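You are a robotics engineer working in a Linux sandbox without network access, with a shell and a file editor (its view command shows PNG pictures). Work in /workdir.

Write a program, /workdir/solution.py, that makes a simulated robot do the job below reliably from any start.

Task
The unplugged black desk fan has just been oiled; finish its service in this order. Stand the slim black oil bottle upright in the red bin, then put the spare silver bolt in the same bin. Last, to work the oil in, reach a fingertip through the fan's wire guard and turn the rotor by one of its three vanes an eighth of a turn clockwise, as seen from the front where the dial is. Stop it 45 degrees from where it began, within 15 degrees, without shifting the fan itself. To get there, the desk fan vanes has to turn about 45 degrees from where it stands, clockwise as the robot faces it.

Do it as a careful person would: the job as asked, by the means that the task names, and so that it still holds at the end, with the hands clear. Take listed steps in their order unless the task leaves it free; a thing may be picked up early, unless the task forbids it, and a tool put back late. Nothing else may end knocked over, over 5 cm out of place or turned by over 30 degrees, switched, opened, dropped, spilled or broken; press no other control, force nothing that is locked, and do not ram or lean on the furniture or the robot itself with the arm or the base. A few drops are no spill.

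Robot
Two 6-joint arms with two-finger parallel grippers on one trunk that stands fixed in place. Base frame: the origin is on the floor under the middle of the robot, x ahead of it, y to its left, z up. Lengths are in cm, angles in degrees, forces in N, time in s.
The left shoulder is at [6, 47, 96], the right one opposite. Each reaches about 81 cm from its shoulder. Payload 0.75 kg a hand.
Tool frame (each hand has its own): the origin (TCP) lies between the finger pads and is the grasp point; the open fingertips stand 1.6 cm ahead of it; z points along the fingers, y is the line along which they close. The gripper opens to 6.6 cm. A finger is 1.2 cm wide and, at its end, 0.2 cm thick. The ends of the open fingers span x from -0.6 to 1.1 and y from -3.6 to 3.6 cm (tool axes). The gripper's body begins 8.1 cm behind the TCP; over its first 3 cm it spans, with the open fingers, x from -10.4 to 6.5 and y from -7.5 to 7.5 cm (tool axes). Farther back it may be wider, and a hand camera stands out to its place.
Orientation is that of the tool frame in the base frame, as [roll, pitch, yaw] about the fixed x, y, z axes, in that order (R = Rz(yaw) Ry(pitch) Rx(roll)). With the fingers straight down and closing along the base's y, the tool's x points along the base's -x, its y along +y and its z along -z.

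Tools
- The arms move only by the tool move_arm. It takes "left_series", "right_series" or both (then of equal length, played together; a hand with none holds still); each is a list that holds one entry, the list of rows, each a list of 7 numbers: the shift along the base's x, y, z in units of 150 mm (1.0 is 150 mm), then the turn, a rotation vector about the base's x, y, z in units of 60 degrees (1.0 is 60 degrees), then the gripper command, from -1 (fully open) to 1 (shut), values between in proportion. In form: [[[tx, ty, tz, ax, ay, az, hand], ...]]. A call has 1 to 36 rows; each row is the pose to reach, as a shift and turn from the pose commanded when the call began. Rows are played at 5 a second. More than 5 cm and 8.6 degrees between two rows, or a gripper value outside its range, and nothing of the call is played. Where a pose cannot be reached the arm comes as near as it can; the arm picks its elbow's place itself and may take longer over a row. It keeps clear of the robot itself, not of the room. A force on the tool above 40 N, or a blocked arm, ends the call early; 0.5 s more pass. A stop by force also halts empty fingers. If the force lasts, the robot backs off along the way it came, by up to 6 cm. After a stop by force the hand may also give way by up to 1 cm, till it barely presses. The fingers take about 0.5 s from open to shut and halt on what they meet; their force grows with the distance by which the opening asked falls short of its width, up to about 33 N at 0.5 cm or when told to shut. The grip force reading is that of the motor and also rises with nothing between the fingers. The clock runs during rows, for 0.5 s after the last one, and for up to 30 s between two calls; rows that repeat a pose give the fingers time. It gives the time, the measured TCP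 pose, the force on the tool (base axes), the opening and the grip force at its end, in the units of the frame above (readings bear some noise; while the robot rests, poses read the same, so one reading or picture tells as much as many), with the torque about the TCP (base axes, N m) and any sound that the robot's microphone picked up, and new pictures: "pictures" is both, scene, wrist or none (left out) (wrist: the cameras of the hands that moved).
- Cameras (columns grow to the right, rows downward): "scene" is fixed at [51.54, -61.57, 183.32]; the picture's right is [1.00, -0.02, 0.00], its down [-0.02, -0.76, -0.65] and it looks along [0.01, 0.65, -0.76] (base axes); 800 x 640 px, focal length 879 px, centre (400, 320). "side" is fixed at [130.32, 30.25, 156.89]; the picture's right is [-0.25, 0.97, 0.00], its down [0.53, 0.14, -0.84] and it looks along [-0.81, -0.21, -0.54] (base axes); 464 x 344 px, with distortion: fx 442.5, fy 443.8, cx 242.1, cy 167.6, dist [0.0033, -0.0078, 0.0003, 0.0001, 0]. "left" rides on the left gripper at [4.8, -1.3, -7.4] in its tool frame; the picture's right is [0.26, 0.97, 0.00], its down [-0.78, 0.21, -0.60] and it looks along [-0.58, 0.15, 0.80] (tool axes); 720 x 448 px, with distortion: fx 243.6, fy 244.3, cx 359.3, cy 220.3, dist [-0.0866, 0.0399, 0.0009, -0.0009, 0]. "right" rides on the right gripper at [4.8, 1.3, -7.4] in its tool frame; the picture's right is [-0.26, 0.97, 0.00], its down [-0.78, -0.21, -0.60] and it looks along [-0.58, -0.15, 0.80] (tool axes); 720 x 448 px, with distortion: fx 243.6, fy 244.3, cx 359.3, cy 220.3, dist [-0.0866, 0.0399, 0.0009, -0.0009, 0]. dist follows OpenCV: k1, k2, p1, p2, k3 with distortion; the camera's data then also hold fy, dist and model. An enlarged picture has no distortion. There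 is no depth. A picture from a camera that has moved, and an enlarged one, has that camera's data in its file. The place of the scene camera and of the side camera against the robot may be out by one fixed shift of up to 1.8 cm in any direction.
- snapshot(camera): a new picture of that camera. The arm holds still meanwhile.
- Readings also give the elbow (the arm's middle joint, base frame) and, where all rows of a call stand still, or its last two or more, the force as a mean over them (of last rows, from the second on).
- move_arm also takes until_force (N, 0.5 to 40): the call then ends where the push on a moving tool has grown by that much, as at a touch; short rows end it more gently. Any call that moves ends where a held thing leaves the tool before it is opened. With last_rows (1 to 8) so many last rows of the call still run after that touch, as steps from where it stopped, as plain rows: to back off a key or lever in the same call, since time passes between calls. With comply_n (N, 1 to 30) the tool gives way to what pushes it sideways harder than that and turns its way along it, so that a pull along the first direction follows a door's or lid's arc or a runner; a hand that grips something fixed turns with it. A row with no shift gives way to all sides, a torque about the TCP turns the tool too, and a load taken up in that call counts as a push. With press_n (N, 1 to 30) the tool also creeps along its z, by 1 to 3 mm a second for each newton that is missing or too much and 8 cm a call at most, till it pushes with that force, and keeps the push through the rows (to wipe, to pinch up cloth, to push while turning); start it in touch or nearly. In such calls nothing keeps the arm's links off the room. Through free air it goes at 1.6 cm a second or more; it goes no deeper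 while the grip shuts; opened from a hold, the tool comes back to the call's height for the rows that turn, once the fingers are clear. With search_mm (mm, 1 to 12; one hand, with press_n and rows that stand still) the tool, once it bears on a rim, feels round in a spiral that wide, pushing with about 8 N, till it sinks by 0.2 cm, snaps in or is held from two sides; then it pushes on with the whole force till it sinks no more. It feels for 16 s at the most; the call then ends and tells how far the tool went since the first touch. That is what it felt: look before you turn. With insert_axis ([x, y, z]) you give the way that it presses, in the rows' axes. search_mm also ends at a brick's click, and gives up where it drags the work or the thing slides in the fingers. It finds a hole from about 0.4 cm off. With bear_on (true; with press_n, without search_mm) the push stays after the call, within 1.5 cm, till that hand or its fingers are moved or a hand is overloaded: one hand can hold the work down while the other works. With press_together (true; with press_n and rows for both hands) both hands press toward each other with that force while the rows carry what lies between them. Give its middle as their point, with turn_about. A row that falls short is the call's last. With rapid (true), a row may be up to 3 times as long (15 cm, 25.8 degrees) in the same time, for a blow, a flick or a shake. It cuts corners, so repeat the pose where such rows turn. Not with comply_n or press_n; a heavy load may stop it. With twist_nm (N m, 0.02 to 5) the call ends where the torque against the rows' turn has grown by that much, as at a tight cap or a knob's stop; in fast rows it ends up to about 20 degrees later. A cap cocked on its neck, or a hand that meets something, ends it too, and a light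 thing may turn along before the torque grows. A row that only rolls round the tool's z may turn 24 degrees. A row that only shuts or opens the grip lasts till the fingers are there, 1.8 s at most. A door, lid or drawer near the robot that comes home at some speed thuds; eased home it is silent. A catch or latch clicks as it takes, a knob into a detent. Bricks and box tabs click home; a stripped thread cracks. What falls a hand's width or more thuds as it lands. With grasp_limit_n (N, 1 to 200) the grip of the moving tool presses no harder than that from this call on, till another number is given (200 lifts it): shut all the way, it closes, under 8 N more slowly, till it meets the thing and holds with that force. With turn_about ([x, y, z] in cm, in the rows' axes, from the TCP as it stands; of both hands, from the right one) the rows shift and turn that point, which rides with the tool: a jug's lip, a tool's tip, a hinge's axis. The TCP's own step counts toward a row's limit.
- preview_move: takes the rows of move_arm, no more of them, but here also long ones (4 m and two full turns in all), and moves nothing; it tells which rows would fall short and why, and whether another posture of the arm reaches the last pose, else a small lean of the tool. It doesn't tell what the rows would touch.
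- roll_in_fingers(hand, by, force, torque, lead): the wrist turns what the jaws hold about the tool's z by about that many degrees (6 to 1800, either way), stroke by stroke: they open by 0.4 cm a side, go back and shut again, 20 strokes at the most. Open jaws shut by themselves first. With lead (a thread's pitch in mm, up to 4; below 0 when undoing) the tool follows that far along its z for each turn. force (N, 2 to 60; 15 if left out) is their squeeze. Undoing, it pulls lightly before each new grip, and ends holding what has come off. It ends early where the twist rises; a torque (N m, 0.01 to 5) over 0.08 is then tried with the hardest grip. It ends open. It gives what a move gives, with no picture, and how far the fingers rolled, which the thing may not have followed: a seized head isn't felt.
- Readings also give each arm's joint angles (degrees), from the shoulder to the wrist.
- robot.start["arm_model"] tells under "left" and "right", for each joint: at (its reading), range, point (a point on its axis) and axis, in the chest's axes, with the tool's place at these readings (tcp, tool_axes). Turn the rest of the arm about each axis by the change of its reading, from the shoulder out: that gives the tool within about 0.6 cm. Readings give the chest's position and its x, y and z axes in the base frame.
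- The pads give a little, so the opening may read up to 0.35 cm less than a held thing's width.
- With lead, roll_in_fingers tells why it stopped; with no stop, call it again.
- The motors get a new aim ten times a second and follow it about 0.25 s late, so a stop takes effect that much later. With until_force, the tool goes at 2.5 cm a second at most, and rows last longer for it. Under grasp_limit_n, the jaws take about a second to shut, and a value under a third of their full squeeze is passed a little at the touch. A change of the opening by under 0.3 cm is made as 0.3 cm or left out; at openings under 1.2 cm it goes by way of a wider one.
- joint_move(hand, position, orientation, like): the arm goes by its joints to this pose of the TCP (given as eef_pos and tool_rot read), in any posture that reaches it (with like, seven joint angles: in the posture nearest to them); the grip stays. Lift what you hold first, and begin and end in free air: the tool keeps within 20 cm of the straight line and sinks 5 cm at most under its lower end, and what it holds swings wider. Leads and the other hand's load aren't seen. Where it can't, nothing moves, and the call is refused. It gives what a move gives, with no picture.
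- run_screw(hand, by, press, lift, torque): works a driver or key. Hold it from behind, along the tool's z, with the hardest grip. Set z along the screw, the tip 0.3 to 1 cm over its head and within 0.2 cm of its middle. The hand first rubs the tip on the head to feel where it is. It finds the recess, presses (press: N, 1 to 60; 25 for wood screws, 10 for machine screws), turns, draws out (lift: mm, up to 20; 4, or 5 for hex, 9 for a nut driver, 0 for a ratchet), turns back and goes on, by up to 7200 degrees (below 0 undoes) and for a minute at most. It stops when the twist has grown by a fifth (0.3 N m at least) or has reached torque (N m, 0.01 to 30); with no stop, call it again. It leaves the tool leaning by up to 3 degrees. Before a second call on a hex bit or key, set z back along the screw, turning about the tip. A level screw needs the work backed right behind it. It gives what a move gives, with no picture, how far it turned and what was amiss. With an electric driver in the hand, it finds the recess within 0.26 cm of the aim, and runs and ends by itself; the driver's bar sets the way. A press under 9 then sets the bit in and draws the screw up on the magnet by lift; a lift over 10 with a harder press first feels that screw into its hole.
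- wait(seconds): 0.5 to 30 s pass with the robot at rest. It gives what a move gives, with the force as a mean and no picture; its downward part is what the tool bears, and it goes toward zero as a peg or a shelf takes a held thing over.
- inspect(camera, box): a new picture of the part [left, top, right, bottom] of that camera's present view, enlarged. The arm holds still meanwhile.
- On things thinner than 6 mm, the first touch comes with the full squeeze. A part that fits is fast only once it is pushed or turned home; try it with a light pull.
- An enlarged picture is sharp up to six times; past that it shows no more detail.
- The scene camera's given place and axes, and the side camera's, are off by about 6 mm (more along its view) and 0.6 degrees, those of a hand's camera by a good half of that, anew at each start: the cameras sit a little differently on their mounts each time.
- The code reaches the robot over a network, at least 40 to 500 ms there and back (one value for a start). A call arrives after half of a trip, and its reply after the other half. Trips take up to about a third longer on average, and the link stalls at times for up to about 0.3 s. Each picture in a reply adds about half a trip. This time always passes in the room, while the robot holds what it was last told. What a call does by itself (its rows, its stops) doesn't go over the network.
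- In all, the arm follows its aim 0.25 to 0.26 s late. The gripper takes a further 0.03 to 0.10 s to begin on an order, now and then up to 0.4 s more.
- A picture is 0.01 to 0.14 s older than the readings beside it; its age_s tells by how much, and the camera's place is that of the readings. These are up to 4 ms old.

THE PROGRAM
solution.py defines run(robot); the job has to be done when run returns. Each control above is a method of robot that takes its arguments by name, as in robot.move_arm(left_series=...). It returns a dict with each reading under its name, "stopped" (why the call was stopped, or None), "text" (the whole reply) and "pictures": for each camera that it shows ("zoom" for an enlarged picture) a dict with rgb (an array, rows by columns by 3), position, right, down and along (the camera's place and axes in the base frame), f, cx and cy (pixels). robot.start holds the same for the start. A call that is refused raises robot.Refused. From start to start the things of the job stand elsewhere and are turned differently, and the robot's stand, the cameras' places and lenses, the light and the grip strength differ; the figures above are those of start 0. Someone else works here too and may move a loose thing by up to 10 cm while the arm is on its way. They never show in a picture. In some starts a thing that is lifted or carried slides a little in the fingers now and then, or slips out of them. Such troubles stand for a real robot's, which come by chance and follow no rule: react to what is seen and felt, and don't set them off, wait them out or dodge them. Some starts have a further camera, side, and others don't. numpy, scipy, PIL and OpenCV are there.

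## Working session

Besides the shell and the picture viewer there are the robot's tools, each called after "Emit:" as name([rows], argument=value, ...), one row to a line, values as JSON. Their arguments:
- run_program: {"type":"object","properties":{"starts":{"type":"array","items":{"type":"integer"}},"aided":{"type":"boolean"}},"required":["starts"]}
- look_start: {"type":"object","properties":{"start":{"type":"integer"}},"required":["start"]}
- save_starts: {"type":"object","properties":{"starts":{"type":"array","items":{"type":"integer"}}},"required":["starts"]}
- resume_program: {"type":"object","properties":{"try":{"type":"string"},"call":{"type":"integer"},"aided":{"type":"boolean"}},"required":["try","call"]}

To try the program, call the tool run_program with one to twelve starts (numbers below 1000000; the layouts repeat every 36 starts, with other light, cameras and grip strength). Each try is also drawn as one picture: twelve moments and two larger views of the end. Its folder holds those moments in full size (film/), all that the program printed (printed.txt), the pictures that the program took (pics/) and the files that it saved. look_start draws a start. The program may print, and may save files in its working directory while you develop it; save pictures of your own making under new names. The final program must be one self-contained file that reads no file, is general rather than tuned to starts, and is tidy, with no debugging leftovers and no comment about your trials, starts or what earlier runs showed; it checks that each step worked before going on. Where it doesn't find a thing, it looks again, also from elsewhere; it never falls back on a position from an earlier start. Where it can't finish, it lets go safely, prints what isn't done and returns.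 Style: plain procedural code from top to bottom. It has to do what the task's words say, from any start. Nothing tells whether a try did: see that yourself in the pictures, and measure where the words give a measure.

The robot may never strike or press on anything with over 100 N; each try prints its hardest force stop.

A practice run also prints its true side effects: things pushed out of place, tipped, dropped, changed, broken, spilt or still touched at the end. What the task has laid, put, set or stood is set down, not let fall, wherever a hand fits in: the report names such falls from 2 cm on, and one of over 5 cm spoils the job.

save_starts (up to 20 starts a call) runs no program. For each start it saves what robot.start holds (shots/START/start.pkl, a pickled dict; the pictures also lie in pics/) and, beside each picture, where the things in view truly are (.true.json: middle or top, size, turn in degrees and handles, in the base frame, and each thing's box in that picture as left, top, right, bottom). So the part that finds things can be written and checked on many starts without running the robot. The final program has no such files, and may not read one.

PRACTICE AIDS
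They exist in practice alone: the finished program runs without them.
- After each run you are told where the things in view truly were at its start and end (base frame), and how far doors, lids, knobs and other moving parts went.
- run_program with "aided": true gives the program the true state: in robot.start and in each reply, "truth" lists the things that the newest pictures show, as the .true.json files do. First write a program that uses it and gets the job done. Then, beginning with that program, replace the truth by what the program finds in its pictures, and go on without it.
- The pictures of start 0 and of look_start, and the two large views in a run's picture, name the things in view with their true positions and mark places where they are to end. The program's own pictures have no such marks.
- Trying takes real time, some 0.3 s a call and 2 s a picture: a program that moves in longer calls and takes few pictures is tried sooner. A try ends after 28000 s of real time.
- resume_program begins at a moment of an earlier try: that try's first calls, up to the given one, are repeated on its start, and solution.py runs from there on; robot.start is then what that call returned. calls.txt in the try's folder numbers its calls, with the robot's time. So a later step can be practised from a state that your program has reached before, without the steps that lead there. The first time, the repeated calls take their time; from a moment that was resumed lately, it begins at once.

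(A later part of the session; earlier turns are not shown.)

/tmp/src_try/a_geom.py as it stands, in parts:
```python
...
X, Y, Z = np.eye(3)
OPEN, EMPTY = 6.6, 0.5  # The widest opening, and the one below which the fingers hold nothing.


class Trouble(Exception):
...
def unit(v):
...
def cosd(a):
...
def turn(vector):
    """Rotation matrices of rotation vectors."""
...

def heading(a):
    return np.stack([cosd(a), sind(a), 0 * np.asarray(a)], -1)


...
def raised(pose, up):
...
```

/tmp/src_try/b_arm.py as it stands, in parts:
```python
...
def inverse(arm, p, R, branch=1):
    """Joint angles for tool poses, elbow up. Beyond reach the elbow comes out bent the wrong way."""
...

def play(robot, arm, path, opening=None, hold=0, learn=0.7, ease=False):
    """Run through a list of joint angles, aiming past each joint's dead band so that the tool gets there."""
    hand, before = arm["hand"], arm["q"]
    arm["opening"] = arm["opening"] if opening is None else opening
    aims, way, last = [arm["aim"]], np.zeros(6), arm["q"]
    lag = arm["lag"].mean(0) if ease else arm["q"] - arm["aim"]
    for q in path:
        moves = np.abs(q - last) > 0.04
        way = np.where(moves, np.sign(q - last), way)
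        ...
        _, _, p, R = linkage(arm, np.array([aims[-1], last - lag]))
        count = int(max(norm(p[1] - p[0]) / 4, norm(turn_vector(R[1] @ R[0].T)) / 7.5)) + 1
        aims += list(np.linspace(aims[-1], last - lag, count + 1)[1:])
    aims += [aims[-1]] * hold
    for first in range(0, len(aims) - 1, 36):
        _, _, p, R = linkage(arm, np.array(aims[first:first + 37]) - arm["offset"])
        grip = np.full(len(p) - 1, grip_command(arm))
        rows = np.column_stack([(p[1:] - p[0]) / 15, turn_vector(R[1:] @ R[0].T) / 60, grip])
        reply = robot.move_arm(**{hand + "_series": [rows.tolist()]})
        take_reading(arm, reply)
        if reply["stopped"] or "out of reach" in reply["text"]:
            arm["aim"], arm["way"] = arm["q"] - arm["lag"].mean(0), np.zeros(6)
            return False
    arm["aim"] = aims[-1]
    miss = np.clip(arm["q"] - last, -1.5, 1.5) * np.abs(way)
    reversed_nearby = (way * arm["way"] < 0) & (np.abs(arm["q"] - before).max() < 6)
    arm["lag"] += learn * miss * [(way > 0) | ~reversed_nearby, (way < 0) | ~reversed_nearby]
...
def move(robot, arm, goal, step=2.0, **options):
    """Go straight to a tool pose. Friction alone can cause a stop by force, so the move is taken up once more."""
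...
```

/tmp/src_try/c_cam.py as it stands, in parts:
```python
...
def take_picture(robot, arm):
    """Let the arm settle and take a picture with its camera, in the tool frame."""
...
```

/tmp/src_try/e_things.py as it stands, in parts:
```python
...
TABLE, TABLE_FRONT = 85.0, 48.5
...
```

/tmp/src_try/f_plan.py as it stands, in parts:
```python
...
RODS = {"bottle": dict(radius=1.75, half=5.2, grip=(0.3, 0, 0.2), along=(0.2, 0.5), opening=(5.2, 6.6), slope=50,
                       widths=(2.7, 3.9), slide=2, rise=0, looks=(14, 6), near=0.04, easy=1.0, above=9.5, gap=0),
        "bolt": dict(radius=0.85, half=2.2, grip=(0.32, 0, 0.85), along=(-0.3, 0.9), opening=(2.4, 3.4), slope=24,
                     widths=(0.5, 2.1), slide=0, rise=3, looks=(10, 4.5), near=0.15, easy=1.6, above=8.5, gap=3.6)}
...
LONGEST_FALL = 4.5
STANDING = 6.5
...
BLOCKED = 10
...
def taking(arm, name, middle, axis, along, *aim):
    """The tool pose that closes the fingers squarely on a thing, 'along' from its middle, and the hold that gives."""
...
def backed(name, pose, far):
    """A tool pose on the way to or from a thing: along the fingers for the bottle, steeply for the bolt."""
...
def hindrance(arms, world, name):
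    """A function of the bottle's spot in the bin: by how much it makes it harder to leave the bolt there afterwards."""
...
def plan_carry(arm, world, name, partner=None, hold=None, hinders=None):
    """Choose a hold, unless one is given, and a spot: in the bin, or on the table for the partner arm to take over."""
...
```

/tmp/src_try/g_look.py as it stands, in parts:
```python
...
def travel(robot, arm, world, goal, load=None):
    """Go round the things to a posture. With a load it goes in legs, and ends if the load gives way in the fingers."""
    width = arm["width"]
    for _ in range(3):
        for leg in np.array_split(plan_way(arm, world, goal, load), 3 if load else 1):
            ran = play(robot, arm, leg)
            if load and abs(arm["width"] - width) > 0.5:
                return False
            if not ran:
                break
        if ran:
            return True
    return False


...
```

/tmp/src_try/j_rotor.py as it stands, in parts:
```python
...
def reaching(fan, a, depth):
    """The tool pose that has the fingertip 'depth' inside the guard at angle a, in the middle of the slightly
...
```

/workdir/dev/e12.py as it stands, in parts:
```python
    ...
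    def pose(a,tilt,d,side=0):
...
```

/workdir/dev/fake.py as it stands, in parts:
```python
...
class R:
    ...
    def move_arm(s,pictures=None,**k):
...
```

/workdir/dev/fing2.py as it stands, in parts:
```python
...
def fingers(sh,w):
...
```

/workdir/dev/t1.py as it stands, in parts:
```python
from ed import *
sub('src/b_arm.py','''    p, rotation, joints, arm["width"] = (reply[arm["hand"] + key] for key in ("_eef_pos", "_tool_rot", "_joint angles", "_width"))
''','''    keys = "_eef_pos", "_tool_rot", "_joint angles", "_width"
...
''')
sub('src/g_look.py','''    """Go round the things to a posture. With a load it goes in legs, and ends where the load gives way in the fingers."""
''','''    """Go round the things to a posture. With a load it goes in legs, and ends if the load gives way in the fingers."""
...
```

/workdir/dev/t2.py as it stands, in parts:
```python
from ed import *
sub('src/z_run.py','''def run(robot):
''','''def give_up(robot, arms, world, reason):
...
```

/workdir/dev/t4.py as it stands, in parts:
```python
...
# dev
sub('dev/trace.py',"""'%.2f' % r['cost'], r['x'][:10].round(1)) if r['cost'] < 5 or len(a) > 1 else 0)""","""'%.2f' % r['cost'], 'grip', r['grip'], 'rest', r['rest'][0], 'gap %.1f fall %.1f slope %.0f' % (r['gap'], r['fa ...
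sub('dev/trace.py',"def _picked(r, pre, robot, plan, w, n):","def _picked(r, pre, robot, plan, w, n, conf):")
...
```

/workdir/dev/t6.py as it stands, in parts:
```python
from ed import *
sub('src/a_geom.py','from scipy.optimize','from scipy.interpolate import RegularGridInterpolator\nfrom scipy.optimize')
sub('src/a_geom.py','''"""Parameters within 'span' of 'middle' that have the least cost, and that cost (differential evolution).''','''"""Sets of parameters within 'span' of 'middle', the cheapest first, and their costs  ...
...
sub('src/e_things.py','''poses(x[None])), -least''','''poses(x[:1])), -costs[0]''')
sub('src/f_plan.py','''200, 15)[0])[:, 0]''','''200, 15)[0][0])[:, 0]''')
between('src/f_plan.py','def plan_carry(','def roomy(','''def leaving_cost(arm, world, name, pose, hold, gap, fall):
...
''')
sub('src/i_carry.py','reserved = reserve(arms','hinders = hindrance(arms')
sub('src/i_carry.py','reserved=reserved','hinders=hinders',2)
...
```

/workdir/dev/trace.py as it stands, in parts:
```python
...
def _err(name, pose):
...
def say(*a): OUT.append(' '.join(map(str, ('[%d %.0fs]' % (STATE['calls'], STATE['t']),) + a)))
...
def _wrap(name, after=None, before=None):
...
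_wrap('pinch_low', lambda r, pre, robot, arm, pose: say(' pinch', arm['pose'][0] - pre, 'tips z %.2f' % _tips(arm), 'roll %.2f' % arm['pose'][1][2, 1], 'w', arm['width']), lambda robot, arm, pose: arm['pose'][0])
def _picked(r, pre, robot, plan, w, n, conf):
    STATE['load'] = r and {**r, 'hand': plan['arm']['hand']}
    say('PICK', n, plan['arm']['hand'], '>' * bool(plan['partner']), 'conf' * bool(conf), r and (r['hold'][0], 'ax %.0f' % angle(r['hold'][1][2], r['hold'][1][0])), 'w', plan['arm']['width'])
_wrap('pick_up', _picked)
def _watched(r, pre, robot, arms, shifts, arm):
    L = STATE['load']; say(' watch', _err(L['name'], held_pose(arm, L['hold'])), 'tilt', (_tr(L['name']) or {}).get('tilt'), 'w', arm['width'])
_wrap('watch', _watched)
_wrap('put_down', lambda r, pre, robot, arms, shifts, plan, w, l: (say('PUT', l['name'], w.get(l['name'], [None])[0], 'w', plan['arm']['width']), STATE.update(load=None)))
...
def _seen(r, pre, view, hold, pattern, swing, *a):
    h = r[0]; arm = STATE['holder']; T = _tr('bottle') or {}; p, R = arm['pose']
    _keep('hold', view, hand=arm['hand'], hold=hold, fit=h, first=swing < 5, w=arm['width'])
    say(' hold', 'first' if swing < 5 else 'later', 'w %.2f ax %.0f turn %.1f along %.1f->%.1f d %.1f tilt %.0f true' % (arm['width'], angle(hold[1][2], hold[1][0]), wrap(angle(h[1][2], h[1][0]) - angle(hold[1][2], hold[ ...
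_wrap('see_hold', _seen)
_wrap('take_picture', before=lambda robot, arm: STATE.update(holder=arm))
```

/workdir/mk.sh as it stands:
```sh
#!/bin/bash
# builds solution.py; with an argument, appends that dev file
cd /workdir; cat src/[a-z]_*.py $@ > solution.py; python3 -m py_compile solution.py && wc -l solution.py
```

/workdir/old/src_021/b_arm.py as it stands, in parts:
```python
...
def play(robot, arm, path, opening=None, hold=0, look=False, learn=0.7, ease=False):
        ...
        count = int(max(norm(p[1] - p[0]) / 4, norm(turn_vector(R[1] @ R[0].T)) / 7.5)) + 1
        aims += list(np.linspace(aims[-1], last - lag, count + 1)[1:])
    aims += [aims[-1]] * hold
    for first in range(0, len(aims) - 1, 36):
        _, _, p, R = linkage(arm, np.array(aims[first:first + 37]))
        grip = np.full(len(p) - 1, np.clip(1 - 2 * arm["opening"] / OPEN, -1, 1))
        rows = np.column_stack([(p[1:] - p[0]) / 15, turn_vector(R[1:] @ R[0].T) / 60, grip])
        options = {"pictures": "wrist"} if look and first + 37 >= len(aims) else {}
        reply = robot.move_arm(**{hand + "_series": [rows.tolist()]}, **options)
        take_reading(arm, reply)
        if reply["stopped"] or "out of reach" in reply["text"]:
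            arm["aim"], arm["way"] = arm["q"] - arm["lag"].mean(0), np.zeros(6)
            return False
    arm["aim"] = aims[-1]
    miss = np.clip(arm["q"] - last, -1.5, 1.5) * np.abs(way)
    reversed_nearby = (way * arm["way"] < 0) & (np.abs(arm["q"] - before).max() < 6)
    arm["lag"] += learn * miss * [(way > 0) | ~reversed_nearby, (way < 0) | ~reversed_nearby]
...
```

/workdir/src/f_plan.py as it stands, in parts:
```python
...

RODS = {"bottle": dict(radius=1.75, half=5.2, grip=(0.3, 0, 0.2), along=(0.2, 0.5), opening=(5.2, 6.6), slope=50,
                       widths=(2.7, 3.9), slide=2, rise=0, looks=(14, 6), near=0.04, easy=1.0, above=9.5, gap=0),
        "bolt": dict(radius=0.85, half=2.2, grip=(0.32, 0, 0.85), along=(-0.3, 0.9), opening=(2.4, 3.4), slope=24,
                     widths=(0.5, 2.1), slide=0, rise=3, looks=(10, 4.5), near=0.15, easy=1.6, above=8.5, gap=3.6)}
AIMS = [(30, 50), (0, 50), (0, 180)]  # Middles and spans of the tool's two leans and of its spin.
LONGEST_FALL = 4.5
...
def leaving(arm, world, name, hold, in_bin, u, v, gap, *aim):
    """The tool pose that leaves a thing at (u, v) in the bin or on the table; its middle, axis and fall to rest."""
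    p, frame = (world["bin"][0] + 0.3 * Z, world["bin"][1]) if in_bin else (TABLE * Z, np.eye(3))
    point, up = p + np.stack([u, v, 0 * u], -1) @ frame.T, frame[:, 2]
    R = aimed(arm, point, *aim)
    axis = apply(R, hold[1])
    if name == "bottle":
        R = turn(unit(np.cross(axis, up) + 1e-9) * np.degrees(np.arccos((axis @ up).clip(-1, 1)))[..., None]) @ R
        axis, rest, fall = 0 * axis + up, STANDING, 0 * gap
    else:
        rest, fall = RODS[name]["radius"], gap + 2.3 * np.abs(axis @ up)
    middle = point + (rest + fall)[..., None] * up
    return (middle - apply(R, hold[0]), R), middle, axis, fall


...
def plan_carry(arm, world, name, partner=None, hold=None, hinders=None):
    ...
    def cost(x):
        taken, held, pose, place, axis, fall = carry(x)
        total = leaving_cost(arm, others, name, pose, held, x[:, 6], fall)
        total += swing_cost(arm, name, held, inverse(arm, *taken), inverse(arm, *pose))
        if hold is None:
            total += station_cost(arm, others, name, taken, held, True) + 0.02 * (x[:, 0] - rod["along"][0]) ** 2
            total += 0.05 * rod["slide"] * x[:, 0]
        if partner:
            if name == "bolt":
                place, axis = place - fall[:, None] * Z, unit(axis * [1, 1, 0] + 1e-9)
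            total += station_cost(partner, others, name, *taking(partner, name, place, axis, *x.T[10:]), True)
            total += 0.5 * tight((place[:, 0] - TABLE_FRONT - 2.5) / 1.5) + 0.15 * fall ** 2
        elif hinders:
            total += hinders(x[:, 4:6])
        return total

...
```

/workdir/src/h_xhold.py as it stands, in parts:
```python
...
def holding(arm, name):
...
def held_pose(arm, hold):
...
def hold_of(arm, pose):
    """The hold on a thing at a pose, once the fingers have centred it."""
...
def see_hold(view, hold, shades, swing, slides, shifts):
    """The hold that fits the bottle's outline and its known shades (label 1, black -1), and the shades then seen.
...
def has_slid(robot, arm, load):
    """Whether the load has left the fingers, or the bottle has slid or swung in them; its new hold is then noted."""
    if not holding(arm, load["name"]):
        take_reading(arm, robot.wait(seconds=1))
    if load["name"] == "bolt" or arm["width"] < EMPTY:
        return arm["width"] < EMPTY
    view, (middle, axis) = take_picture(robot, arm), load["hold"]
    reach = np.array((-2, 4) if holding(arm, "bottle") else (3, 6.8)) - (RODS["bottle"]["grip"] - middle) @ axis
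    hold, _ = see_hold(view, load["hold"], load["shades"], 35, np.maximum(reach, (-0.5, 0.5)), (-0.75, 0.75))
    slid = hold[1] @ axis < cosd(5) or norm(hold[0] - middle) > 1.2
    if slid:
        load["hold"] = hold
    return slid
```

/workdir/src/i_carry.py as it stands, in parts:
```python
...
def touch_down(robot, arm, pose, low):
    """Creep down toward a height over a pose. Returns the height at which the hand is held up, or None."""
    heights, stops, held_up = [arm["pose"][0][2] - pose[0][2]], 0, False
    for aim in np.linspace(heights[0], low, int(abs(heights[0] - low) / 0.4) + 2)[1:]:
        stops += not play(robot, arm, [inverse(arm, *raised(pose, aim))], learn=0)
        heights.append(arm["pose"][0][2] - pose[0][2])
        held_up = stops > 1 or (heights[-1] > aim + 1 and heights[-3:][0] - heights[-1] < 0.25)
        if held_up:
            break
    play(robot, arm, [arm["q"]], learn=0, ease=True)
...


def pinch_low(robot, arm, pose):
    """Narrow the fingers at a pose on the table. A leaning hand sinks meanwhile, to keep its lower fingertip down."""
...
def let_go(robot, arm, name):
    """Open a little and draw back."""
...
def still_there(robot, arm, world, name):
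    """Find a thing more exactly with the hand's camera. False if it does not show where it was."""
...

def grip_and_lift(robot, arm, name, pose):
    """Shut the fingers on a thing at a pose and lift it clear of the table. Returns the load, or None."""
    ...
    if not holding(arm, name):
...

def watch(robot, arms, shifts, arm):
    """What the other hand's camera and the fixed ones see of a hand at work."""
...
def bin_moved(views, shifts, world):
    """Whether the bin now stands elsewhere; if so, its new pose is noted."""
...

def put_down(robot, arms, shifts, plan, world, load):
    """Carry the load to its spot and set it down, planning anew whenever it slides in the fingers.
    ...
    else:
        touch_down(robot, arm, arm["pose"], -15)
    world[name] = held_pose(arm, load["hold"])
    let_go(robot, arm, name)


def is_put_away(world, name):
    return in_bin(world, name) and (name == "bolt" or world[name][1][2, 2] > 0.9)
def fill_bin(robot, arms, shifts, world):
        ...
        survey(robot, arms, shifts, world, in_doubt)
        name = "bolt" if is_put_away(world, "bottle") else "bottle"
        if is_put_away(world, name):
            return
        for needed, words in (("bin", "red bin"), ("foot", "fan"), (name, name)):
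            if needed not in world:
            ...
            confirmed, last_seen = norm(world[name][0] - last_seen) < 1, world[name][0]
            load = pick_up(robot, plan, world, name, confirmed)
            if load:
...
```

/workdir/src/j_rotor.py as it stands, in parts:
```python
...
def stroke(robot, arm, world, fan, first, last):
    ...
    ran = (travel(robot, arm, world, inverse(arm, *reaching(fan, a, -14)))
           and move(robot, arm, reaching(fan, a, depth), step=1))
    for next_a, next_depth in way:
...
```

```bash
cd /workdir && python3 - <<'E'
import re
def sub(f, a, b):
    s = open('src/' + f).read(); assert s.count(a) == 1, (f, a, s.count(a)); open('src/' + f, 'w').write(s.replace(a, b))

sub('a_geom.py', '''OPEN, EMPTY = 6.6, 0.5  # The widest opening, and the one below which the fingers hold nothing.
''', '''OPEN, EMPTY = 6.6, 0.5  # The widest opening, and the one below which the fingers hold nothing.
GENTLE, FIRM = 5, 200  # Limits of the grip, in N. The pads are not quite parallel and push a slipping bottle sideways.
''')
sub('a_geom.py', '''def heading(a):''', '''def aligning(a, b):
    """The shortest rotations that bring the directions a to the direction b."""
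    return turn(unit(np.cross(a, b) + 1e-9) * np.degrees(np.arccos(np.clip(a @ b, -1, 1)))[..., None])


def heading(a):''')
sub('b_arm.py', 'def play(robot, arm, path, opening=None, hold=0, learn=0.7, ease=False):',
    'def play(robot, arm, path, opening=None, hold=0, learn=0.7, ease=False, **options):')
sub('b_arm.py', 'robot.move_arm(**{hand + "_series": [rows.tolist()]})', 'robot.move_arm(**{hand + "_series": [rows.tolist()]}, **options)')

sub('f_plan.py', '''RODS = {"bottle": dict(radius=1.75, half=5.2, grip=(0.3, 0, 0.2), along=(0.2, 0.5), opening=(5.2, 6.6), slope=50,
                       widths=(2.7, 3.9), slide=2, rise=0, looks=(14, 6), near=0.04, easy=1.0, above=9.5, gap=0),
        "bolt": dict(radius=0.85, half=2.2, grip=(0.32, 0, 0.85), along=(-0.3, 0.9), opening=(2.4, 3.4), slope=24,
                     widths=(0.5, 2.1), slide=0, rise=3, looks=(10, 4.5), near=0.15, easy=1.6, above=8.5, gap=3.6)}
''', '''RODS = {"bottle": dict(radius=1.75, half=5.2, grip=(0.3, 0, 0.2), along=(-0.5, 1.2), opening=(5.2, 6.6),
                       squeeze=GENTLE, widths=(2.7, 3.9), slide=2, slope=50, rise=0, looks=(14, 6), near=0.04,
                       easy=1.0, above=9.5, gap=0, lowest=4),
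        "bolt": dict(radius=0.85, half=2.2, grip=(0.32, 0, 0.85), along=(-0.3, 0.9), opening=(2.4, 3.4),
                     squeeze=FIRM, widths=(0.5, 2.1), slide=0, slope=24, rise=3, looks=(10, 4.5), near=0.15,
                     easy=1.6, above=8.5, gap=3.6, lowest=-1)}
''')
sub('f_plan.py', '''        R = turn(unit(np.cross(axis, up) + 1e-9) * np.degrees(np.arccos((axis @ up).clip(-1, 1)))[..., None]) @ R
''', '''        R = aligning(axis, up) @ R
''')
sub('f_plan.py', 'total += 0.05 * rod["slide"] * x[:, 0]', 'total += 0.08 * rod["slide"] * x[:, 0]')

sub('g_look.py', '''    """Go round the things to a posture. With a load it goes in legs, and ends if the load gives way in the fingers."""
    width = arm["width"]
''', '''    """Go round the things to a posture. With a load it goes in legs, and ends if the load gives way in the fingers."""
''')
sub('g_look.py', 'if load and abs(arm["width"] - width) > 0.5:', 'if load and has_slid(robot, arm, load):')
sub('h_xhold.py', 'np.array((-2, 4) if holding', 'np.array((-4, 4) if holding')

s = open('src/i_carry.py').read()
s = s.replace('''        held_up = stops > 1 or (heights[-1] > aim + 1 and heights[-3:][0] - heights[-1] < 0.25)
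        if held_up:
''', '''        held_up = stops > 1 or (heights[-1] > aim + 1 and heights[-3:][0] - heights[-1] < 0.25)
        if held_up or arm["width"] < EMPTY:
''')
a, b = s.index('def grip_and_lift'), s.index('def watch(')
s = s[:a] + '''def reach_for(robot, plan, world, confirmed):
    """Close in on a thing look by look, till the fingers are round it. False if they do not get there.
    A thing whose place two surveys have 'confirmed' is taken even if the hand's own camera misses it."""
    arm, name, rod = plan["arm"], plan["name"], RODS[plan["name"]]

    def grip_pose(far=0):
        return backed(name, taking(arm, name, world[name][0], world[name][1][:, 2], *plan["grip"])[0], far)

    far, close = rod["looks"]
    arrived = travel(robot, arm, world, inverse(arm, *grip_pose(far)))
    if not (arrived and (still_there(robot, arm, world, name) or confirmed)):
        return False
    ready = (move(robot, arm, grip_pose(close), step=1.2, opening=rod["opening"][1], grasp_limit_n=rod["squeeze"])
             and (still_there(robot, arm, world, name) or confirmed)
             and move(robot, arm, grip_pose(2), step=0.7))
    if ready and name == "bolt":
        height = touch_down(robot, arm, grip_pose(), -2) or 0
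        ready = height < 0.7 + abs(arm["pose"][1][2, 1]) * arm["width"] / 2
        if ready:
            pinch_low(robot, arm, raised(grip_pose(), height))
    elif ready:
        ready = move(robot, arm, grip_pose(), step=0.5)
    if not ready:
        let_go(robot, arm, name)
    return ready


def grip(robot, arm, name, pose):
    """Shut the fingers on a thing at a pose. Returns the load, or None."""
    load = dict(name=name, hold=hold_of(arm, pose))
    play(robot, arm, [arm["q"]], opening=0, hold=5, learn=0)
    if not holding(arm, name):
        return None
    if name == "bottle":
        load["hold"], load["shades"] = see_hold(take_picture(robot, arm), load["hold"], 0, 2, (-0.1, 0.1), (-1.2, 1))
    return load


def put_back(robot, arm, load, pose):
    """Bring the load back to the pose from which it was lifted."""
    middle, frame = held_pose(arm, load["hold"])
    R = aligning(frame[:, 2], pose[1][:, 2])
    touch_down(robot, arm, (pose[0] + R @ (arm["pose"][0] - middle), R @ arm["pose"][1]), -1)


def pick_up(robot, plan, world, confirmed):
    """Grip a thing and lift it. If it slides in the fingers, it is put back and gripped afresh. The load, or None."""
    arm, name = plan["arm"], plan["name"]
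    for _ in range(5):
        if not reach_for(robot, plan, world, confirmed):
            break
        load, confirmed = grip(robot, arm, name, world[name]), False
        if load:
            move(robot, arm, raised(arm["pose"], 3), step=0.7, learn=0)
            if not has_slid(robot, arm, load):
                return load
        if not load or arm["width"] < EMPTY:
            let_go(robot, arm, name)
            break
        put_back(robot, arm, load, world[name])
        let_go(robot, arm, name)
    return None


''' + s[b:]
a, b = s.index('def put_down('), s.index('def is_put_away')
s = s[:a] + '''def lower(robot, arm, plan, load):
    """Lower the load to its spot, and tell whether it may be let go there.
    The gently held bottle gives way in the fingers on what it meets, so it is looked at below the rim and when down."""
    if load["name"] == "bolt":
        height = touch_down(robot, arm, plan["spot"], -3 if plan["partner"] else -1) or 0
        return plan["partner"] is not None or height < min(2.5, LONGEST_FALL - plan["fall"])
    for low in (3, -1):
        touch_down(robot, arm, plan["spot"], low)
        has_slid(robot, arm, load)
        middle, R = held_pose(arm, load["hold"])
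        if arm["width"] < EMPTY or R[2, 2] < cosd(9) or middle[2] > TABLE + STANDING + max(low, 0) + 1.6:
            return False
    return True


def sink(robot, arm, name):
    """Take a held thing straight down to whatever is under it."""
    touch_down(robot, arm, arm["pose"], TABLE + RODS[name]["lowest"] - arm["pose"][0][2])


def put_down(robot, arms, shifts, plan, world, load):
    """Carry the load to its spot and set it down, planning anew whenever it slides in the fingers.
    If the bin will not take it, it goes on the table."""
    arm, name = plan["arm"], load["name"]
    for partner in [plan["partner"]] * 6 + [arm] * 3:
        world.pop(name, None)
        plan = plan_carry(arm, world, name, partner, load["hold"], hindrance(arms, world, name))
        if plan["cost"] > BLOCKED and partner is not arm:
            continue
        over = raised(plan["spot"], 4 if partner else RODS[name]["above"] - plan["gap"])
        ready = travel(robot, arm, world, inverse(arm, *over), load)
        ready = ready and (partner is not None or not bin_moved(watch(robot, arms, shifts, arm), shifts, world))
        if ready and lower(robot, arm, plan, load) or arm["width"] < EMPTY:
            break
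        if ready:
            move(robot, arm, over, step=0.8, learn=0)
            has_slid(robot, arm, load)
    else:
        sink(robot, arm, name)
    if arm["width"] > EMPTY:
        world[name] = held_pose(arm, load["hold"])
    let_go(robot, arm, name)


''' + s[b:]
s = s.replace('load = pick_up(robot, plan, world, name, confirmed)', 'load = pick_up(robot, plan, world, confirmed)')
open('src/i_carry.py', 'w').write(s)

sub('j_rotor.py', 'and move(robot, arm, reaching(fan, a, depth), step=1))', 'and move(robot, arm, reaching(fan, a, depth), step=1, grasp_limit_n=FIRM))')
sub('z_run.py', '''            touch_down(robot, arm, arm["pose"], -15)
            let_go(robot, arm, "bottle" if holding(arm, "bottle") else "bolt")
''', '''            name = "bolt" if is_put_away(world, "bottle") else "bottle"
            sink(robot, arm, name)
            let_go(robot, arm, name)
''')
E
python3 dev/lint.py; sed -n 60,90p dev/sim.py; cat dev/fake.py | head -50
```

```text
undefined set()
unused ['run']
lines 1482 long []
        arm['width']=arm['opening']=rod['opening'][0]; at(arm,inverse(arm,*backed(name,spot,12)))
        t+=go(arm,W,rest(arm),None,'home'); out.append(t)
    print(i,W['bin'][0][:2].round(),'%.0f'%(angle(*W['bin'][1][1::-1,0])%180),'f%.0f'%W['foot'][0][1],' | '.join(out),flush=True)
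if __name__=='__main__':
    for i in (eval(sys.argv[1]) if len(sys.argv)==2 else range(int(sys.argv[1]),int(sys.argv[2]))):
        DUMP.clear(); play_out(i); pickle.dump(DUMP,open('/tmp/ways_%d.pkl'%i,'wb'))
"""a fake robot that replays nothing but checks the flow for crashes: ideal kinematics, the start's pictures"""
import sys,os,time; sys.path.insert(0,'/workdir'); sys.path.insert(0,'/workdir/dev'); os.chdir('/tmp')
import lay, solution as S, numpy as np
from scipy.spatial.transform import Rotation as Ro
class R:
    class Refused(Exception): pass
    def __init__(s,i):
        s.start=lay.start(i); s.pose={h:[np.array(s.start[h+'_eef_pos']),Ro.from_euler('xyz',s.start[h+'_tool_rot'],degrees=True)] for h in('left','right')}; s.w=dict(left=6.6,right=6.6); s.held=3.4
    def reply(s,cams=()):
        r=dict(stopped=None,text='',pictures={c:s.start['pictures'][c] for c in cams})
        for h,(p,o) in s.pose.items(): r.update({h+'_eef_pos':list(p),h+'_tool_rot':list(o.as_euler('xyz',degrees=True)),h+'_width':s.w[h],h+'_joint angles':[0,0,0,0,0,90,0],h+'_wrist_force':[0,0,0]})
        return r
    def move_arm(s,pictures=None,**k):
        (key,(rows,)),=k.items(); h=key[:-7]; rows=np.array(rows,float); assert len(rows)<=36
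        a=np.r_[np.zeros((1,7)),rows]; assert np.linalg.norm(np.diff(a[:,:3],axis=0),axis=1).max()*15<=5
        s.pose[h]=[s.pose[h][0]+15*rows[-1,:3],Ro.from_rotvec(60*rows[-1,3:6],degrees=True)*s.pose[h][1]]; s.w[h]=(1-rows[-1,6])*3.3 or s.held
        return s.reply([h] if pictures else [])
    def snapshot(s,camera): return s.reply([camera])
r=R(int(sys.argv[1])); import p1
W={n:p1.tpose(int(sys.argv[1]),n) for n in('bottle','bolt','bin','foot')}
_e=S.explain_sights; S.explain_sights=lambda s:0*S.ERROR_SIZES+.3
_l=S.locate
def locate(v,w,sh):
    _l(v[-1:],w,sh) if not w else 0
    return {n:S.on_table(n,w.get(n,W[n])) for n in W}
S.locate=locate; _r=S.refit
def refit(v,w,n,*a): _r(v,w,n,a[0],200); r.held=3.4 if n=='bottle' else .8 if n=='bolt' else r.held; return w[n],.5
S.refit=refit; S.fit_guard=lambda v,f,*a:(f,.5); V=[0,0,-45]; S.vane_angle=lambda *a:(V.pop(1),.5)
_f=S.find; S.find=lambda v,w,n,last=None:(_f(v[-1:],w,n,last),last)[1]
S.run(r); print(open('trace.txt').read()[-3500:])
```

```bash
cd /workdir && python3 - <<'E'
def sub(f, a, b):
    s = open(f).read(); assert s.count(a) == 1, (f, a, s.count(a)); open(f, 'w').write(s.replace(a, b))
sub('src/i_carry.py', '''        world.pop(name, None)
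        plan = plan_carry''', '''        world.pop(name, None)
        if arm["width"] < EMPTY:
            return
        plan = plan_carry''')
sub('src/i_carry.py', '''        ready = travel(robot, arm, world, inverse(arm, *over), load)
        ready = ready and (partner is not None or not bin_moved(watch(robot, arms, shifts, arm), shifts, world))
        if ready and lower(robot, arm, plan, load) or arm["width"] < EMPTY:
            break
        if ready:
            move(robot, arm, over, step=0.8, learn=0)
            has_slid(robot, arm, load)
    else:
        sink(robot, arm, name)
    if arm["width"] > EMPTY:
        world[name] = held_pose(arm, load["hold"])
''', '''        if not travel(robot, arm, world, inverse(arm, *over), load):
            continue
        if partner is None and bin_moved(watch(robot, arms, shifts, arm), shifts, world):
            continue
        if lower(robot, arm, plan, load):
            break
        move(robot, arm, over, step=0.8, learn=0)
        has_slid(robot, arm, load)
    else:
        sink(robot, arm, name)
    world[name] = held_pose(arm, load["hold"])
''')
sub('src/h_xhold.py', 'robot.wait(seconds=1)', 'robot.wait(seconds=1.5)')
sub('dev/trace.py', '''def _picked(r, pre, robot, plan, w, n, conf):
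''', '''def _picked(r, pre, robot, plan, w, conf):
    n = plan['name']
''')
sub('dev/trace.py', "_wrap('pick_up', _picked)", """_wrap('pick_up', _picked)
_wrap('put_back', lambda r, pre, *a: say('BACK'))
_wrap('lower', lambda r, pre, *a: say('LOWER', r))
_wrap('grip', lambda r, pre, robot, arm, n, pose: say(' grip', n, 'w', arm['width'], 'f', STATE['reply'][arm['hand'] + '_grasp_force']))""")
sub('dev/trace.py', "_wrap('take_picture', before", """def _shot(r, pre, robot, arm): STATE['force'] = STATE['reply'][arm['hand'] + '_grasp_force']
_wrap('take_picture', _shot, before""")
sub('dev/trace.py', "T.get('tilt'), _err('bottle', (p + R @ h[0],)))", "T.get('tilt'), _err('bottle', (p + R @ h[0],)), 'f', STATE['force'])")
sub('dev/t48.py', '(-2,4)', '(-4,4)')
E
python3 dev/lint.py; cd dev; (timeout 560 python3 sim.py "[0,3,5,7,8,11,13,16,21,23]" > /tmp/s1.txt 2>&1 & timeout 560 sh -c 'python3 t48.py "[(2.2,8)]"; python3 sim.py "[1,4,10,12,14,20,27]"' > /tmp/s2.txt 2>&1; wait); cut -c1-260 /tmp/s1.txt /tmp/s2.txt
```

```text
undefined set()
unused ['run']
lines 1484 long []
0 [66. 21.] 120 f-15 bott:l 1.0 a0.4 / 0.5 @4,2 | bolt:r> 1.8 a0.6 / 0.8 | bolt:l 1.5 a-1.2 / 1.2 b2.5
3 [57. 13.] 113 f-25 bott:r> 1.4 a-1.7 / 0.5 | bott:l 1.1 a-0.3 / 0.8 @5,1 | bolt:r> 1.7 a-0.8 / 1.2 | bolt:l 1.5 a-1.2 / 0.8 b3.0
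5 [58.  6.] 71 f-25 bott:r 1.0 a-0.0 / 0.8 @2,-4 | bolt:r> 2.3 a-0.0 / 1.8 | bolt:l 2.3 a-1.2 / 1.0 b2.2
7 [55.  8.] 134 f-20 bott:r 1.1 a-1.0 / 1.2 @-3,-5 | bolt:r> 2.4 a-1.2 / 1.6 | bolt:l 2.1 a-1.2 / 0.8 b2.5
(2.2, 8) n 112 med 0.69 0.16 rms 1.79 35/38:5,0.4 35/40:-6,0.5 35/42:7,0.5 14/44:-6,0.5 26/42:-5,-0.2
1 [55. 13.] 121 f-20 bott:l 1.2 a0.7 / 0.6 @6,0 | bolt:r> 1.7 a-1.0 / 1.2 | bolt:l 1.3 a-1.2 / 0.6 b2.8
4 [61. 10.] 118 f-15 bott:r> 1.6 a-1.7 / 0.5 | bott:l 1.3 a0.7 / 0.8 @6,-0 | bolt:r> 2.3 a-0.2 / 1.0 | bolt:l 1.3 a-1.0 / 0.8 b3.3
10 [66. 13.] 101 f-20 bott:r> 1.8 a-1.7 / 0.4 | bott:l 1.5 a0.5 / 1.2 @4,3 | bolt:r> 2.2 a-1.2 / 0.8 | bolt:l 1.6 a-0.3 / 1.2 b2.7
```

```bash
cd /workdir && sed -i 's/total += 0.08 \* rod\["slide"\]/total += 0.11 * rod["slide"]/' src/f_plan.py && grep "hold later" runs/039*/trace.txt runs/040*/trace.txt | awk '{t=$10; if (t>5||t<-5|| $14>1.2) print $1}' | cut -d/ -f2 | sort | uniq -c; grep -c "left the tool" runs/03[2-9]*/trace.txt runs/040*/trace.txt | grep -v ':0' | cut -d/ -f2,3 | tr '\n' ' '; ./mk.sh dev/trace.py; rm -rf old/src_052; cp -r src old/src_052
```

```text
      1 039_start2106
      3 040_start2037
      1 040_start2060
      2 040_start2316
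032_start21/trace.txt:1 036_start8/trace.txt:1 039_start2060/trace.txt:1 039_start2129/trace.txt:1 040_start2037/trace.txt:1 040_start2060/trace.txt:3 040_start2316/trace.txt:1 1582 solution.py
```

Emit:
run_program(starts=[3099,3323,2060,35,2316,2037], aided=true)

```text
start 3099: the program ran to its end; ended at 824 s after 323 calls; force stops 0; side effects: none; picture: runs/052_start3099/film.png
truly, at the start (base frame, cm): sealed contact oil bottle middle [51.2, -13.0, 91.5], turned 49.0 degrees; rework bin top [56.9, 12.6, 85.3], turned 113.0 degrees; bolt middle [50.5, -21.2, 85.9], turned 73.0 degrees; rework bin middle [56.9, 12.6, 88.0], turned 113.0 degrees; desk fan vanes middle [69.3, -25.0, 111.5], turned to -0.0 degrees (shut 0.0, open 180.0)
truly, at the end (base frame, cm): sealed contact oil bottle middle [62.1, 13.5, 91.8], turned 105.0 degrees; rework bin top [56.9, 12.6, 85.3], turned 114.0 degrees; bolt middle [56.2, 12.7, 86.2], turned 131.0 degrees; rework bin middle [56.9, 12.6, 88.0], turned 114.0 degrees; desk fan vanes middle [69.4, -25.1, 111.5], turned to 42.8 degrees (shut 0.0, open 180.0); desk fan speed dial middle [66.5, -25.1, 89.7], turned to 0.0 degrees (shut 0.0, open 120.0); desk fan middle [73.6, -25.0, 104.9], turned -89.0 degrees
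truly, parts that move: desk fan vanes turns from 0 (shut) to 180 (open) degrees: -0 at the start, -0 to 42.8 on the way, 42.8 at the end; desk fan speed dial turns from 0 (shut) to 120 (open) degrees: 0 at the start, 0 to 0 on the way, 0 at the end; programming jig power switch turns from -7 (shut) to 7 (open) degrees: -7 at the start, -7 to -7 on the way, -7 at the end; programming jig flash key slides from 0 (shut) to 3 (open) mm: -0 at the start, -0 to -0 on the way, -0 at the end; programming jig test key slides from 0 (shut) to 3 (open) mm: -0 at the start, -0 to -0 on the way, -0 at the end; insulation tester power switch turns from -7 (shut) to 7 (open) degrees: -7 at the start, -7 to -7 on the way, -7 at the end; insulation tester voltage dial turns from -70 (shut) to 70 (open) degrees: -70 at the start, -70 to -70 on the way, -70 at the end; programming jig clamp turns from 0 (shut) to 80 (open) degrees: -0 at the start, -0 to -0 on the way, -0 at the end
Done: bottle and bolt are in the bin, and the rotor has turned by 42 degrees.
wall 2496 cpu 494 pics 92

start 3323: the program ran to its end; ended at 1044 s after 344 calls; force stops 0; side effects: none; picture: runs/052_start3323/film.png
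truly, at the start (base frame, cm): sealed contact oil bottle middle [51.4, -12.2, 91.5], turned -6.0 degrees; bolt middle [57.6, -8.5, 85.9], turned -90.0 degrees; rework bin middle [65.9, 18.8, 88.0], turned 172.0 degrees; desk fan vanes middle [69.3, -15.0, 111.5], turned to -0.0 degrees (shut 0.0, open 180.0)
truly, at the end (base frame, cm): sealed contact oil bottle middle [68.8, 21.9, 91.8], turned 51.0 degrees; rework bin top [65.8, 18.8, 85.3], turned 172.0 degrees; bolt middle [66.3, 13.3, 86.1], turned -7.0 degrees; rework bin middle [65.8, 18.8, 88.0], turned 172.0 degrees; desk fan vanes middle [69.4, -15.1, 111.5], turned to 41.3 degrees (shut 0.0, open 180.0); desk fan speed dial middle [66.6, -15.1, 89.7], turned to 0.0 degrees (shut 0.0, open 120.0); desk fan middle [73.6, -15.0, 104.9], turned -89.0 degrees
truly, parts that move: desk fan vanes turns from 0 (shut) to 180 (open) degrees: -0 at the start, -0 to 41.3 on the way, 41.3 at the end; desk fan speed dial turns from 0 (shut) to 120 (open) degrees: 0 at the start, 0 to 0 on the way, 0 at the end; insulation tester power switch turns from -7 (shut) to 7 (open) degrees: -7 at the start, -7 to -7 on the way, -7 at the end; programming jig power switch turns from -7 (shut) to 7 (open) degrees: -7 at the start, -7 to -7 on the way, -7 at the end; programming jig flash key slides from 0 (shut) to 3 (open) mm: -0 at the start, -0 to -0 on the way, -0 at the end; programming jig test key slides from 0 (shut) to 3 (open) mm: -0 at the start, -0 to -0 on the way, -0 at the end; programming jig clamp turns from 0 (shut) to 80 (open) degrees: -0 at the start, -0 to -0 on the way, -0 at the end; insulation tester hood turns from 0 (shut) to 80 (open) degrees: -0 at the start, -0 to -0 on the way, -0 at the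 end
Done: bottle and bolt are in the bin, and the rotor has turned by 41 degrees.
wall 2804 cpu 563 pics 96

start 2060: the program ran to its end; ended at 1209 s after 634 calls; force stops 0; side effects: none; picture: runs/052_start2060/film.png
truly, at the start (base frame, cm): sealed contact oil bottle middle [50.7, -4.8, 91.5], turned -174.0 degrees; rework bin top [60.5, 5.1, 85.3], turned -175.0 degrees; bolt middle [50.7, -24.0, 85.9], turned 52.0 degrees; rework bin middle [60.5, 5.1, 88.0], turned -175.0 degrees; desk fan vanes middle [69.3, -20.0, 111.5], turned to -0.0 degrees (shut 0.0, open 180.0)
truly, at the end (base frame, cm): sealed contact oil bottle middle [61.0, 1.0, 91.8], turned 179.0 degrees; rework bin top [60.5, 5.1, 85.3], turned -175.0 degrees; bolt middle [60.3, 7.1, 86.2], turned 9.0 degrees; rework bin middle [60.5, 5.1, 88.0], turned -175.0 degrees; desk fan vanes middle [69.4, -20.0, 111.5], turned to 42.2 degrees (shut 0.0, open 180.0); desk fan speed dial middle [66.5, -20.0, 89.7], turned to 0.0 degrees (shut 0.0, open 120.0); desk fan middle [73.5, -20.0, 104.9], turned -90.0 degrees
truly, parts that move: desk fan vanes turns from 0 (shut) to 180 (open) degrees: -0 at the start, -0 to 42.2 on the way, 42.2 at the end; desk fan speed dial turns from 0 (shut) to 120 (open) degrees: 0 at the start, 0 to 0 on the way, 0 at the end; insulation tester power switch turns from -7 (shut) to 7 (open) degrees: -7 at the start, -7 to -7 on the way, -7 at the end; programming jig power switch turns from -7 (shut) to 7 (open) degrees: -7 at the start, -7 to -7 on the way, -7 at the end; programming jig flash key slides from 0 (shut) to 3 (open) mm: -0 at the start, -0 to -0 on the way, -0 at the end; programming jig test key slides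 from 0 (shut) to 3 (open) mm: -0 at the start, -0 to -0 on the way, -0 at the end; programming jig clamp turns from 0 (shut) to 80 (open) degrees: -0 at the start, -0 to -0 on the way, -0 at the end; insulation tester hood turns from 0 (shut) to 80 (open) degrees: -0 at the start, -0 to -0 on the way, -0 at the end
Done: bottle and bolt are in the bin, and the rotor has turned by 42 degrees.
wall 3550 cpu 551 pics 160

start 35: the program ran to its end; ended at 808 s after 285 calls; force stops 0; side effects: none; picture: runs/052_start35/film.png
truly, at the start (base frame, cm): sealed contact oil bottle middle [52.0, -4.7, 91.5], turned 174.0 degrees; rework bin top [63.6, 17.7, 85.3], turned -74.0 degrees; bolt middle [58.2, -25.4, 85.9], turned -121.0 degrees; rework bin middle [63.6, 17.7, 88.0], turned -74.0 degrees; desk fan vanes middle [69.3, -15.0, 111.5], turned to -0.0 degrees (shut 0.0, open 180.0)
truly, at the end (base frame, cm): sealed contact oil bottle middle [69.6, 17.6, 91.8], turned -148.0 degrees; rework bin top [64.1, 17.8, 85.3], turned -74.0 degrees; bolt middle [63.9, 13.7, 86.0], turned 12.0 degrees; rework bin middle [64.1, 17.8, 88.0], turned -74.0 degrees; desk fan vanes middle [69.4, -15.1, 111.5], turned to 42.9 degrees (shut 0.0, open 180.0); desk fan speed dial middle [66.6, -15.2, 89.7], turned to 0.0 degrees (shut 0.0, open 120.0); desk fan middle [73.6, -15.1, 104.9], turned -89.0 degrees
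truly, parts that move: desk fan vanes turns from 0 (shut) to 180 (open) degrees: -0 at the start, -0 to 42.9 on the way, 42.9 at the end; desk fan speed dial turns from 0 (shut) to 120 (open) degrees: 0 at the start, 0 to 0 on the way, 0 at the end; insulation tester power switch turns from -7 (shut) to 7 (open) degrees: -7 at the start, -7 to -7 on the way, -7 at the end; programming jig power switch turns from -7 (shut) to 7 (open) degrees: -7 at the start, -7 to -7 on the way, -7 at the end; programming jig flash key slides from 0 (shut) to 3 (open) mm: -0 at the start, -0 to -0 on the way, -0 at the end; programming jig test key slides from 0 (shut) to 3 (open) mm: -0 at the start, -0 to -0 on the way, -0 at the end; programming jig clamp turns from 0 (shut) to 80 (open) degrees: -0 at the start, -0 to -0 on the way, -0 at the end; insulation tester voltage dial turns from -70 (shut) to 70 (open) degrees: -70 at the start, -70 to -70 on the way, -70 at the end
Done: bottle and bolt are in the bin, and the rotor has turned by 42 degrees.
wall 2364 cpu 402 pics 82

start 2316: the program ran to its end; ended at 819 s after 292 calls; force stops 0; side effects: none; picture: runs/052_start2316/film.png
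truly, at the start (base frame, cm): sealed contact oil bottle middle [55.4, 0.5, 91.5], turned 179.0 degrees; rework bin top [63.1, 19.5, 85.3], turned 169.0 degrees; bolt middle [52.5, -29.7, 85.9], turned 3.0 degrees; rework bin middle [63.1, 19.5, 88.0], turned 169.0 degrees; desk fan vanes middle [69.3, -20.0, 111.5], turned to -0.0 degrees (shut 0.0, open 180.0)
truly, at the end (base frame, cm): sealed contact oil bottle middle [65.2, 21.9, 91.8], turned -133.0 degrees; rework bin top [63.0, 19.5, 85.3], turned 169.0 degrees; bolt middle [60.3, 15.2, 85.9], turned 2.0 degrees; rework bin middle [63.0, 19.5, 88.0], turned 169.0 degrees; desk fan vanes middle [69.4, -20.0, 111.5], turned to 40.7 degrees (shut 0.0, open 180.0); desk fan speed dial middle [66.5, -20.1, 89.7], turned to 0.0 degrees (shut 0.0, open 120.0); desk fan middle [73.5, -20.0, 104.9], turned -90.0 degrees
truly, parts that move: desk fan vanes turns from 0 (shut) to 180 (open) degrees: -0 at the start, -0 to 40.7 on the way, 40.7 at the end; desk fan speed dial turns from 0 (shut) to 120 (open) degrees: 0 at the start, 0 to 0 on the way, 0 at the end; insulation tester power switch turns from -7 (shut) to 7 (open) degrees: -7 at the start, -7 to -7 on the way, -7 at the end; programming jig power switch turns from -7 (shut) to 7 (open) degrees: -7 at the start, -7 to -7 on the way, -7 at the end; programming jig flash key slides from 0 (shut) to 3 (open) mm: -0 at the start, -0 to -0 on the way, -0 at the end; programming jig test key slides from 0 (shut) to 3 (open) mm: -0 at the start, -0 to -0 on the way, -0 at the end; programming jig clamp turns from 0 (shut) to 80 (open) degrees: -0 at the start, -0 to -0 on the way, -0 at the end; insulation tester hood turns from 0 (shut) to 80 (open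) degrees: -0 at the start, -0 to -0 on the way, -0 at the end
Done: bottle and bolt are in the bin, and the rotor has turned by 40 degrees.
wall 2365 cpu 427 pics 79

start 2037: the program ran to its end; ended at 874 s after 407 calls; force stops 0; side effects: none; picture: runs/052_start2037/film.png
truly, at the start (base frame, cm): sealed contact oil bottle middle [56.7, -4.7, 91.5], turned 99.0 degrees; rework bin top [67.2, 7.1, 85.3], turned 93.0 degrees; bolt middle [57.2, -22.4, 85.9], turned -15.0 degrees; rework bin middle [67.2, 7.1, 88.0], turned 93.0 degrees; desk fan vanes middle [69.3, -20.0, 111.5], turned to -0.0 degrees (shut 0.0, open 180.0)
truly, at the end (base frame, cm): sealed contact oil bottle middle [64.6, -4.7, 91.8], turned 104.0 degrees; rework bin top [68.5, -1.8, 85.3], turned 94.0 degrees; bolt middle [67.3, 0.0, 85.9], turned -55.0 degrees; rework bin middle [68.5, -1.8, 88.0], turned 94.0 degrees; desk fan vanes middle [69.4, -20.0, 111.5], turned to 43.9 degrees (shut 0.0, open 180.0); desk fan speed dial middle [66.5, -20.0, 89.7], turned to 0.0 degrees (shut 0.0, open 120.0); desk fan middle [73.5, -20.0, 104.9], turned -90.0 degrees
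truly, parts that move: desk fan vanes turns from 0 (shut) to 180 (open) degrees: -0 at the start, -0 to 43.9 on the way, 43.9 at the end; desk fan speed dial turns from 0 (shut) to 120 (open) degrees: 0 at the start, 0 to 0 on the way, 0 at the end; insulation tester power switch turns from -7 (shut) to 7 (open) degrees: -7 at the start, -7 to -7 on the way, -7 at the end; programming jig power switch turns from -7 (shut) to 7 (open) degrees: -7 at the start, -7 to -7 on the way, -7 at the end; programming jig flash key slides from 0 (shut) to 3 (open) mm: -0 at the start, -0 to -0 on the way, -0 at the end; programming jig test key slides from 0 (shut) to 3 (open) mm: -0 at the start, -0 to -0 on the way, -0 at the end; programming jig clamp turns from 0 (shut) to 80 (open) degrees: -0 at the start, -0 to -0 on the way, -0 at the end; insulation tester hood turns from 0 (shut) to 80 (open) degrees: -0 at the start, -0 to -0 on the way, -0 at the end
Done: bottle and bolt are in the bin, and the rotor has turned by 44 degrees.
wall 2529 cpu 501 pics 104
```

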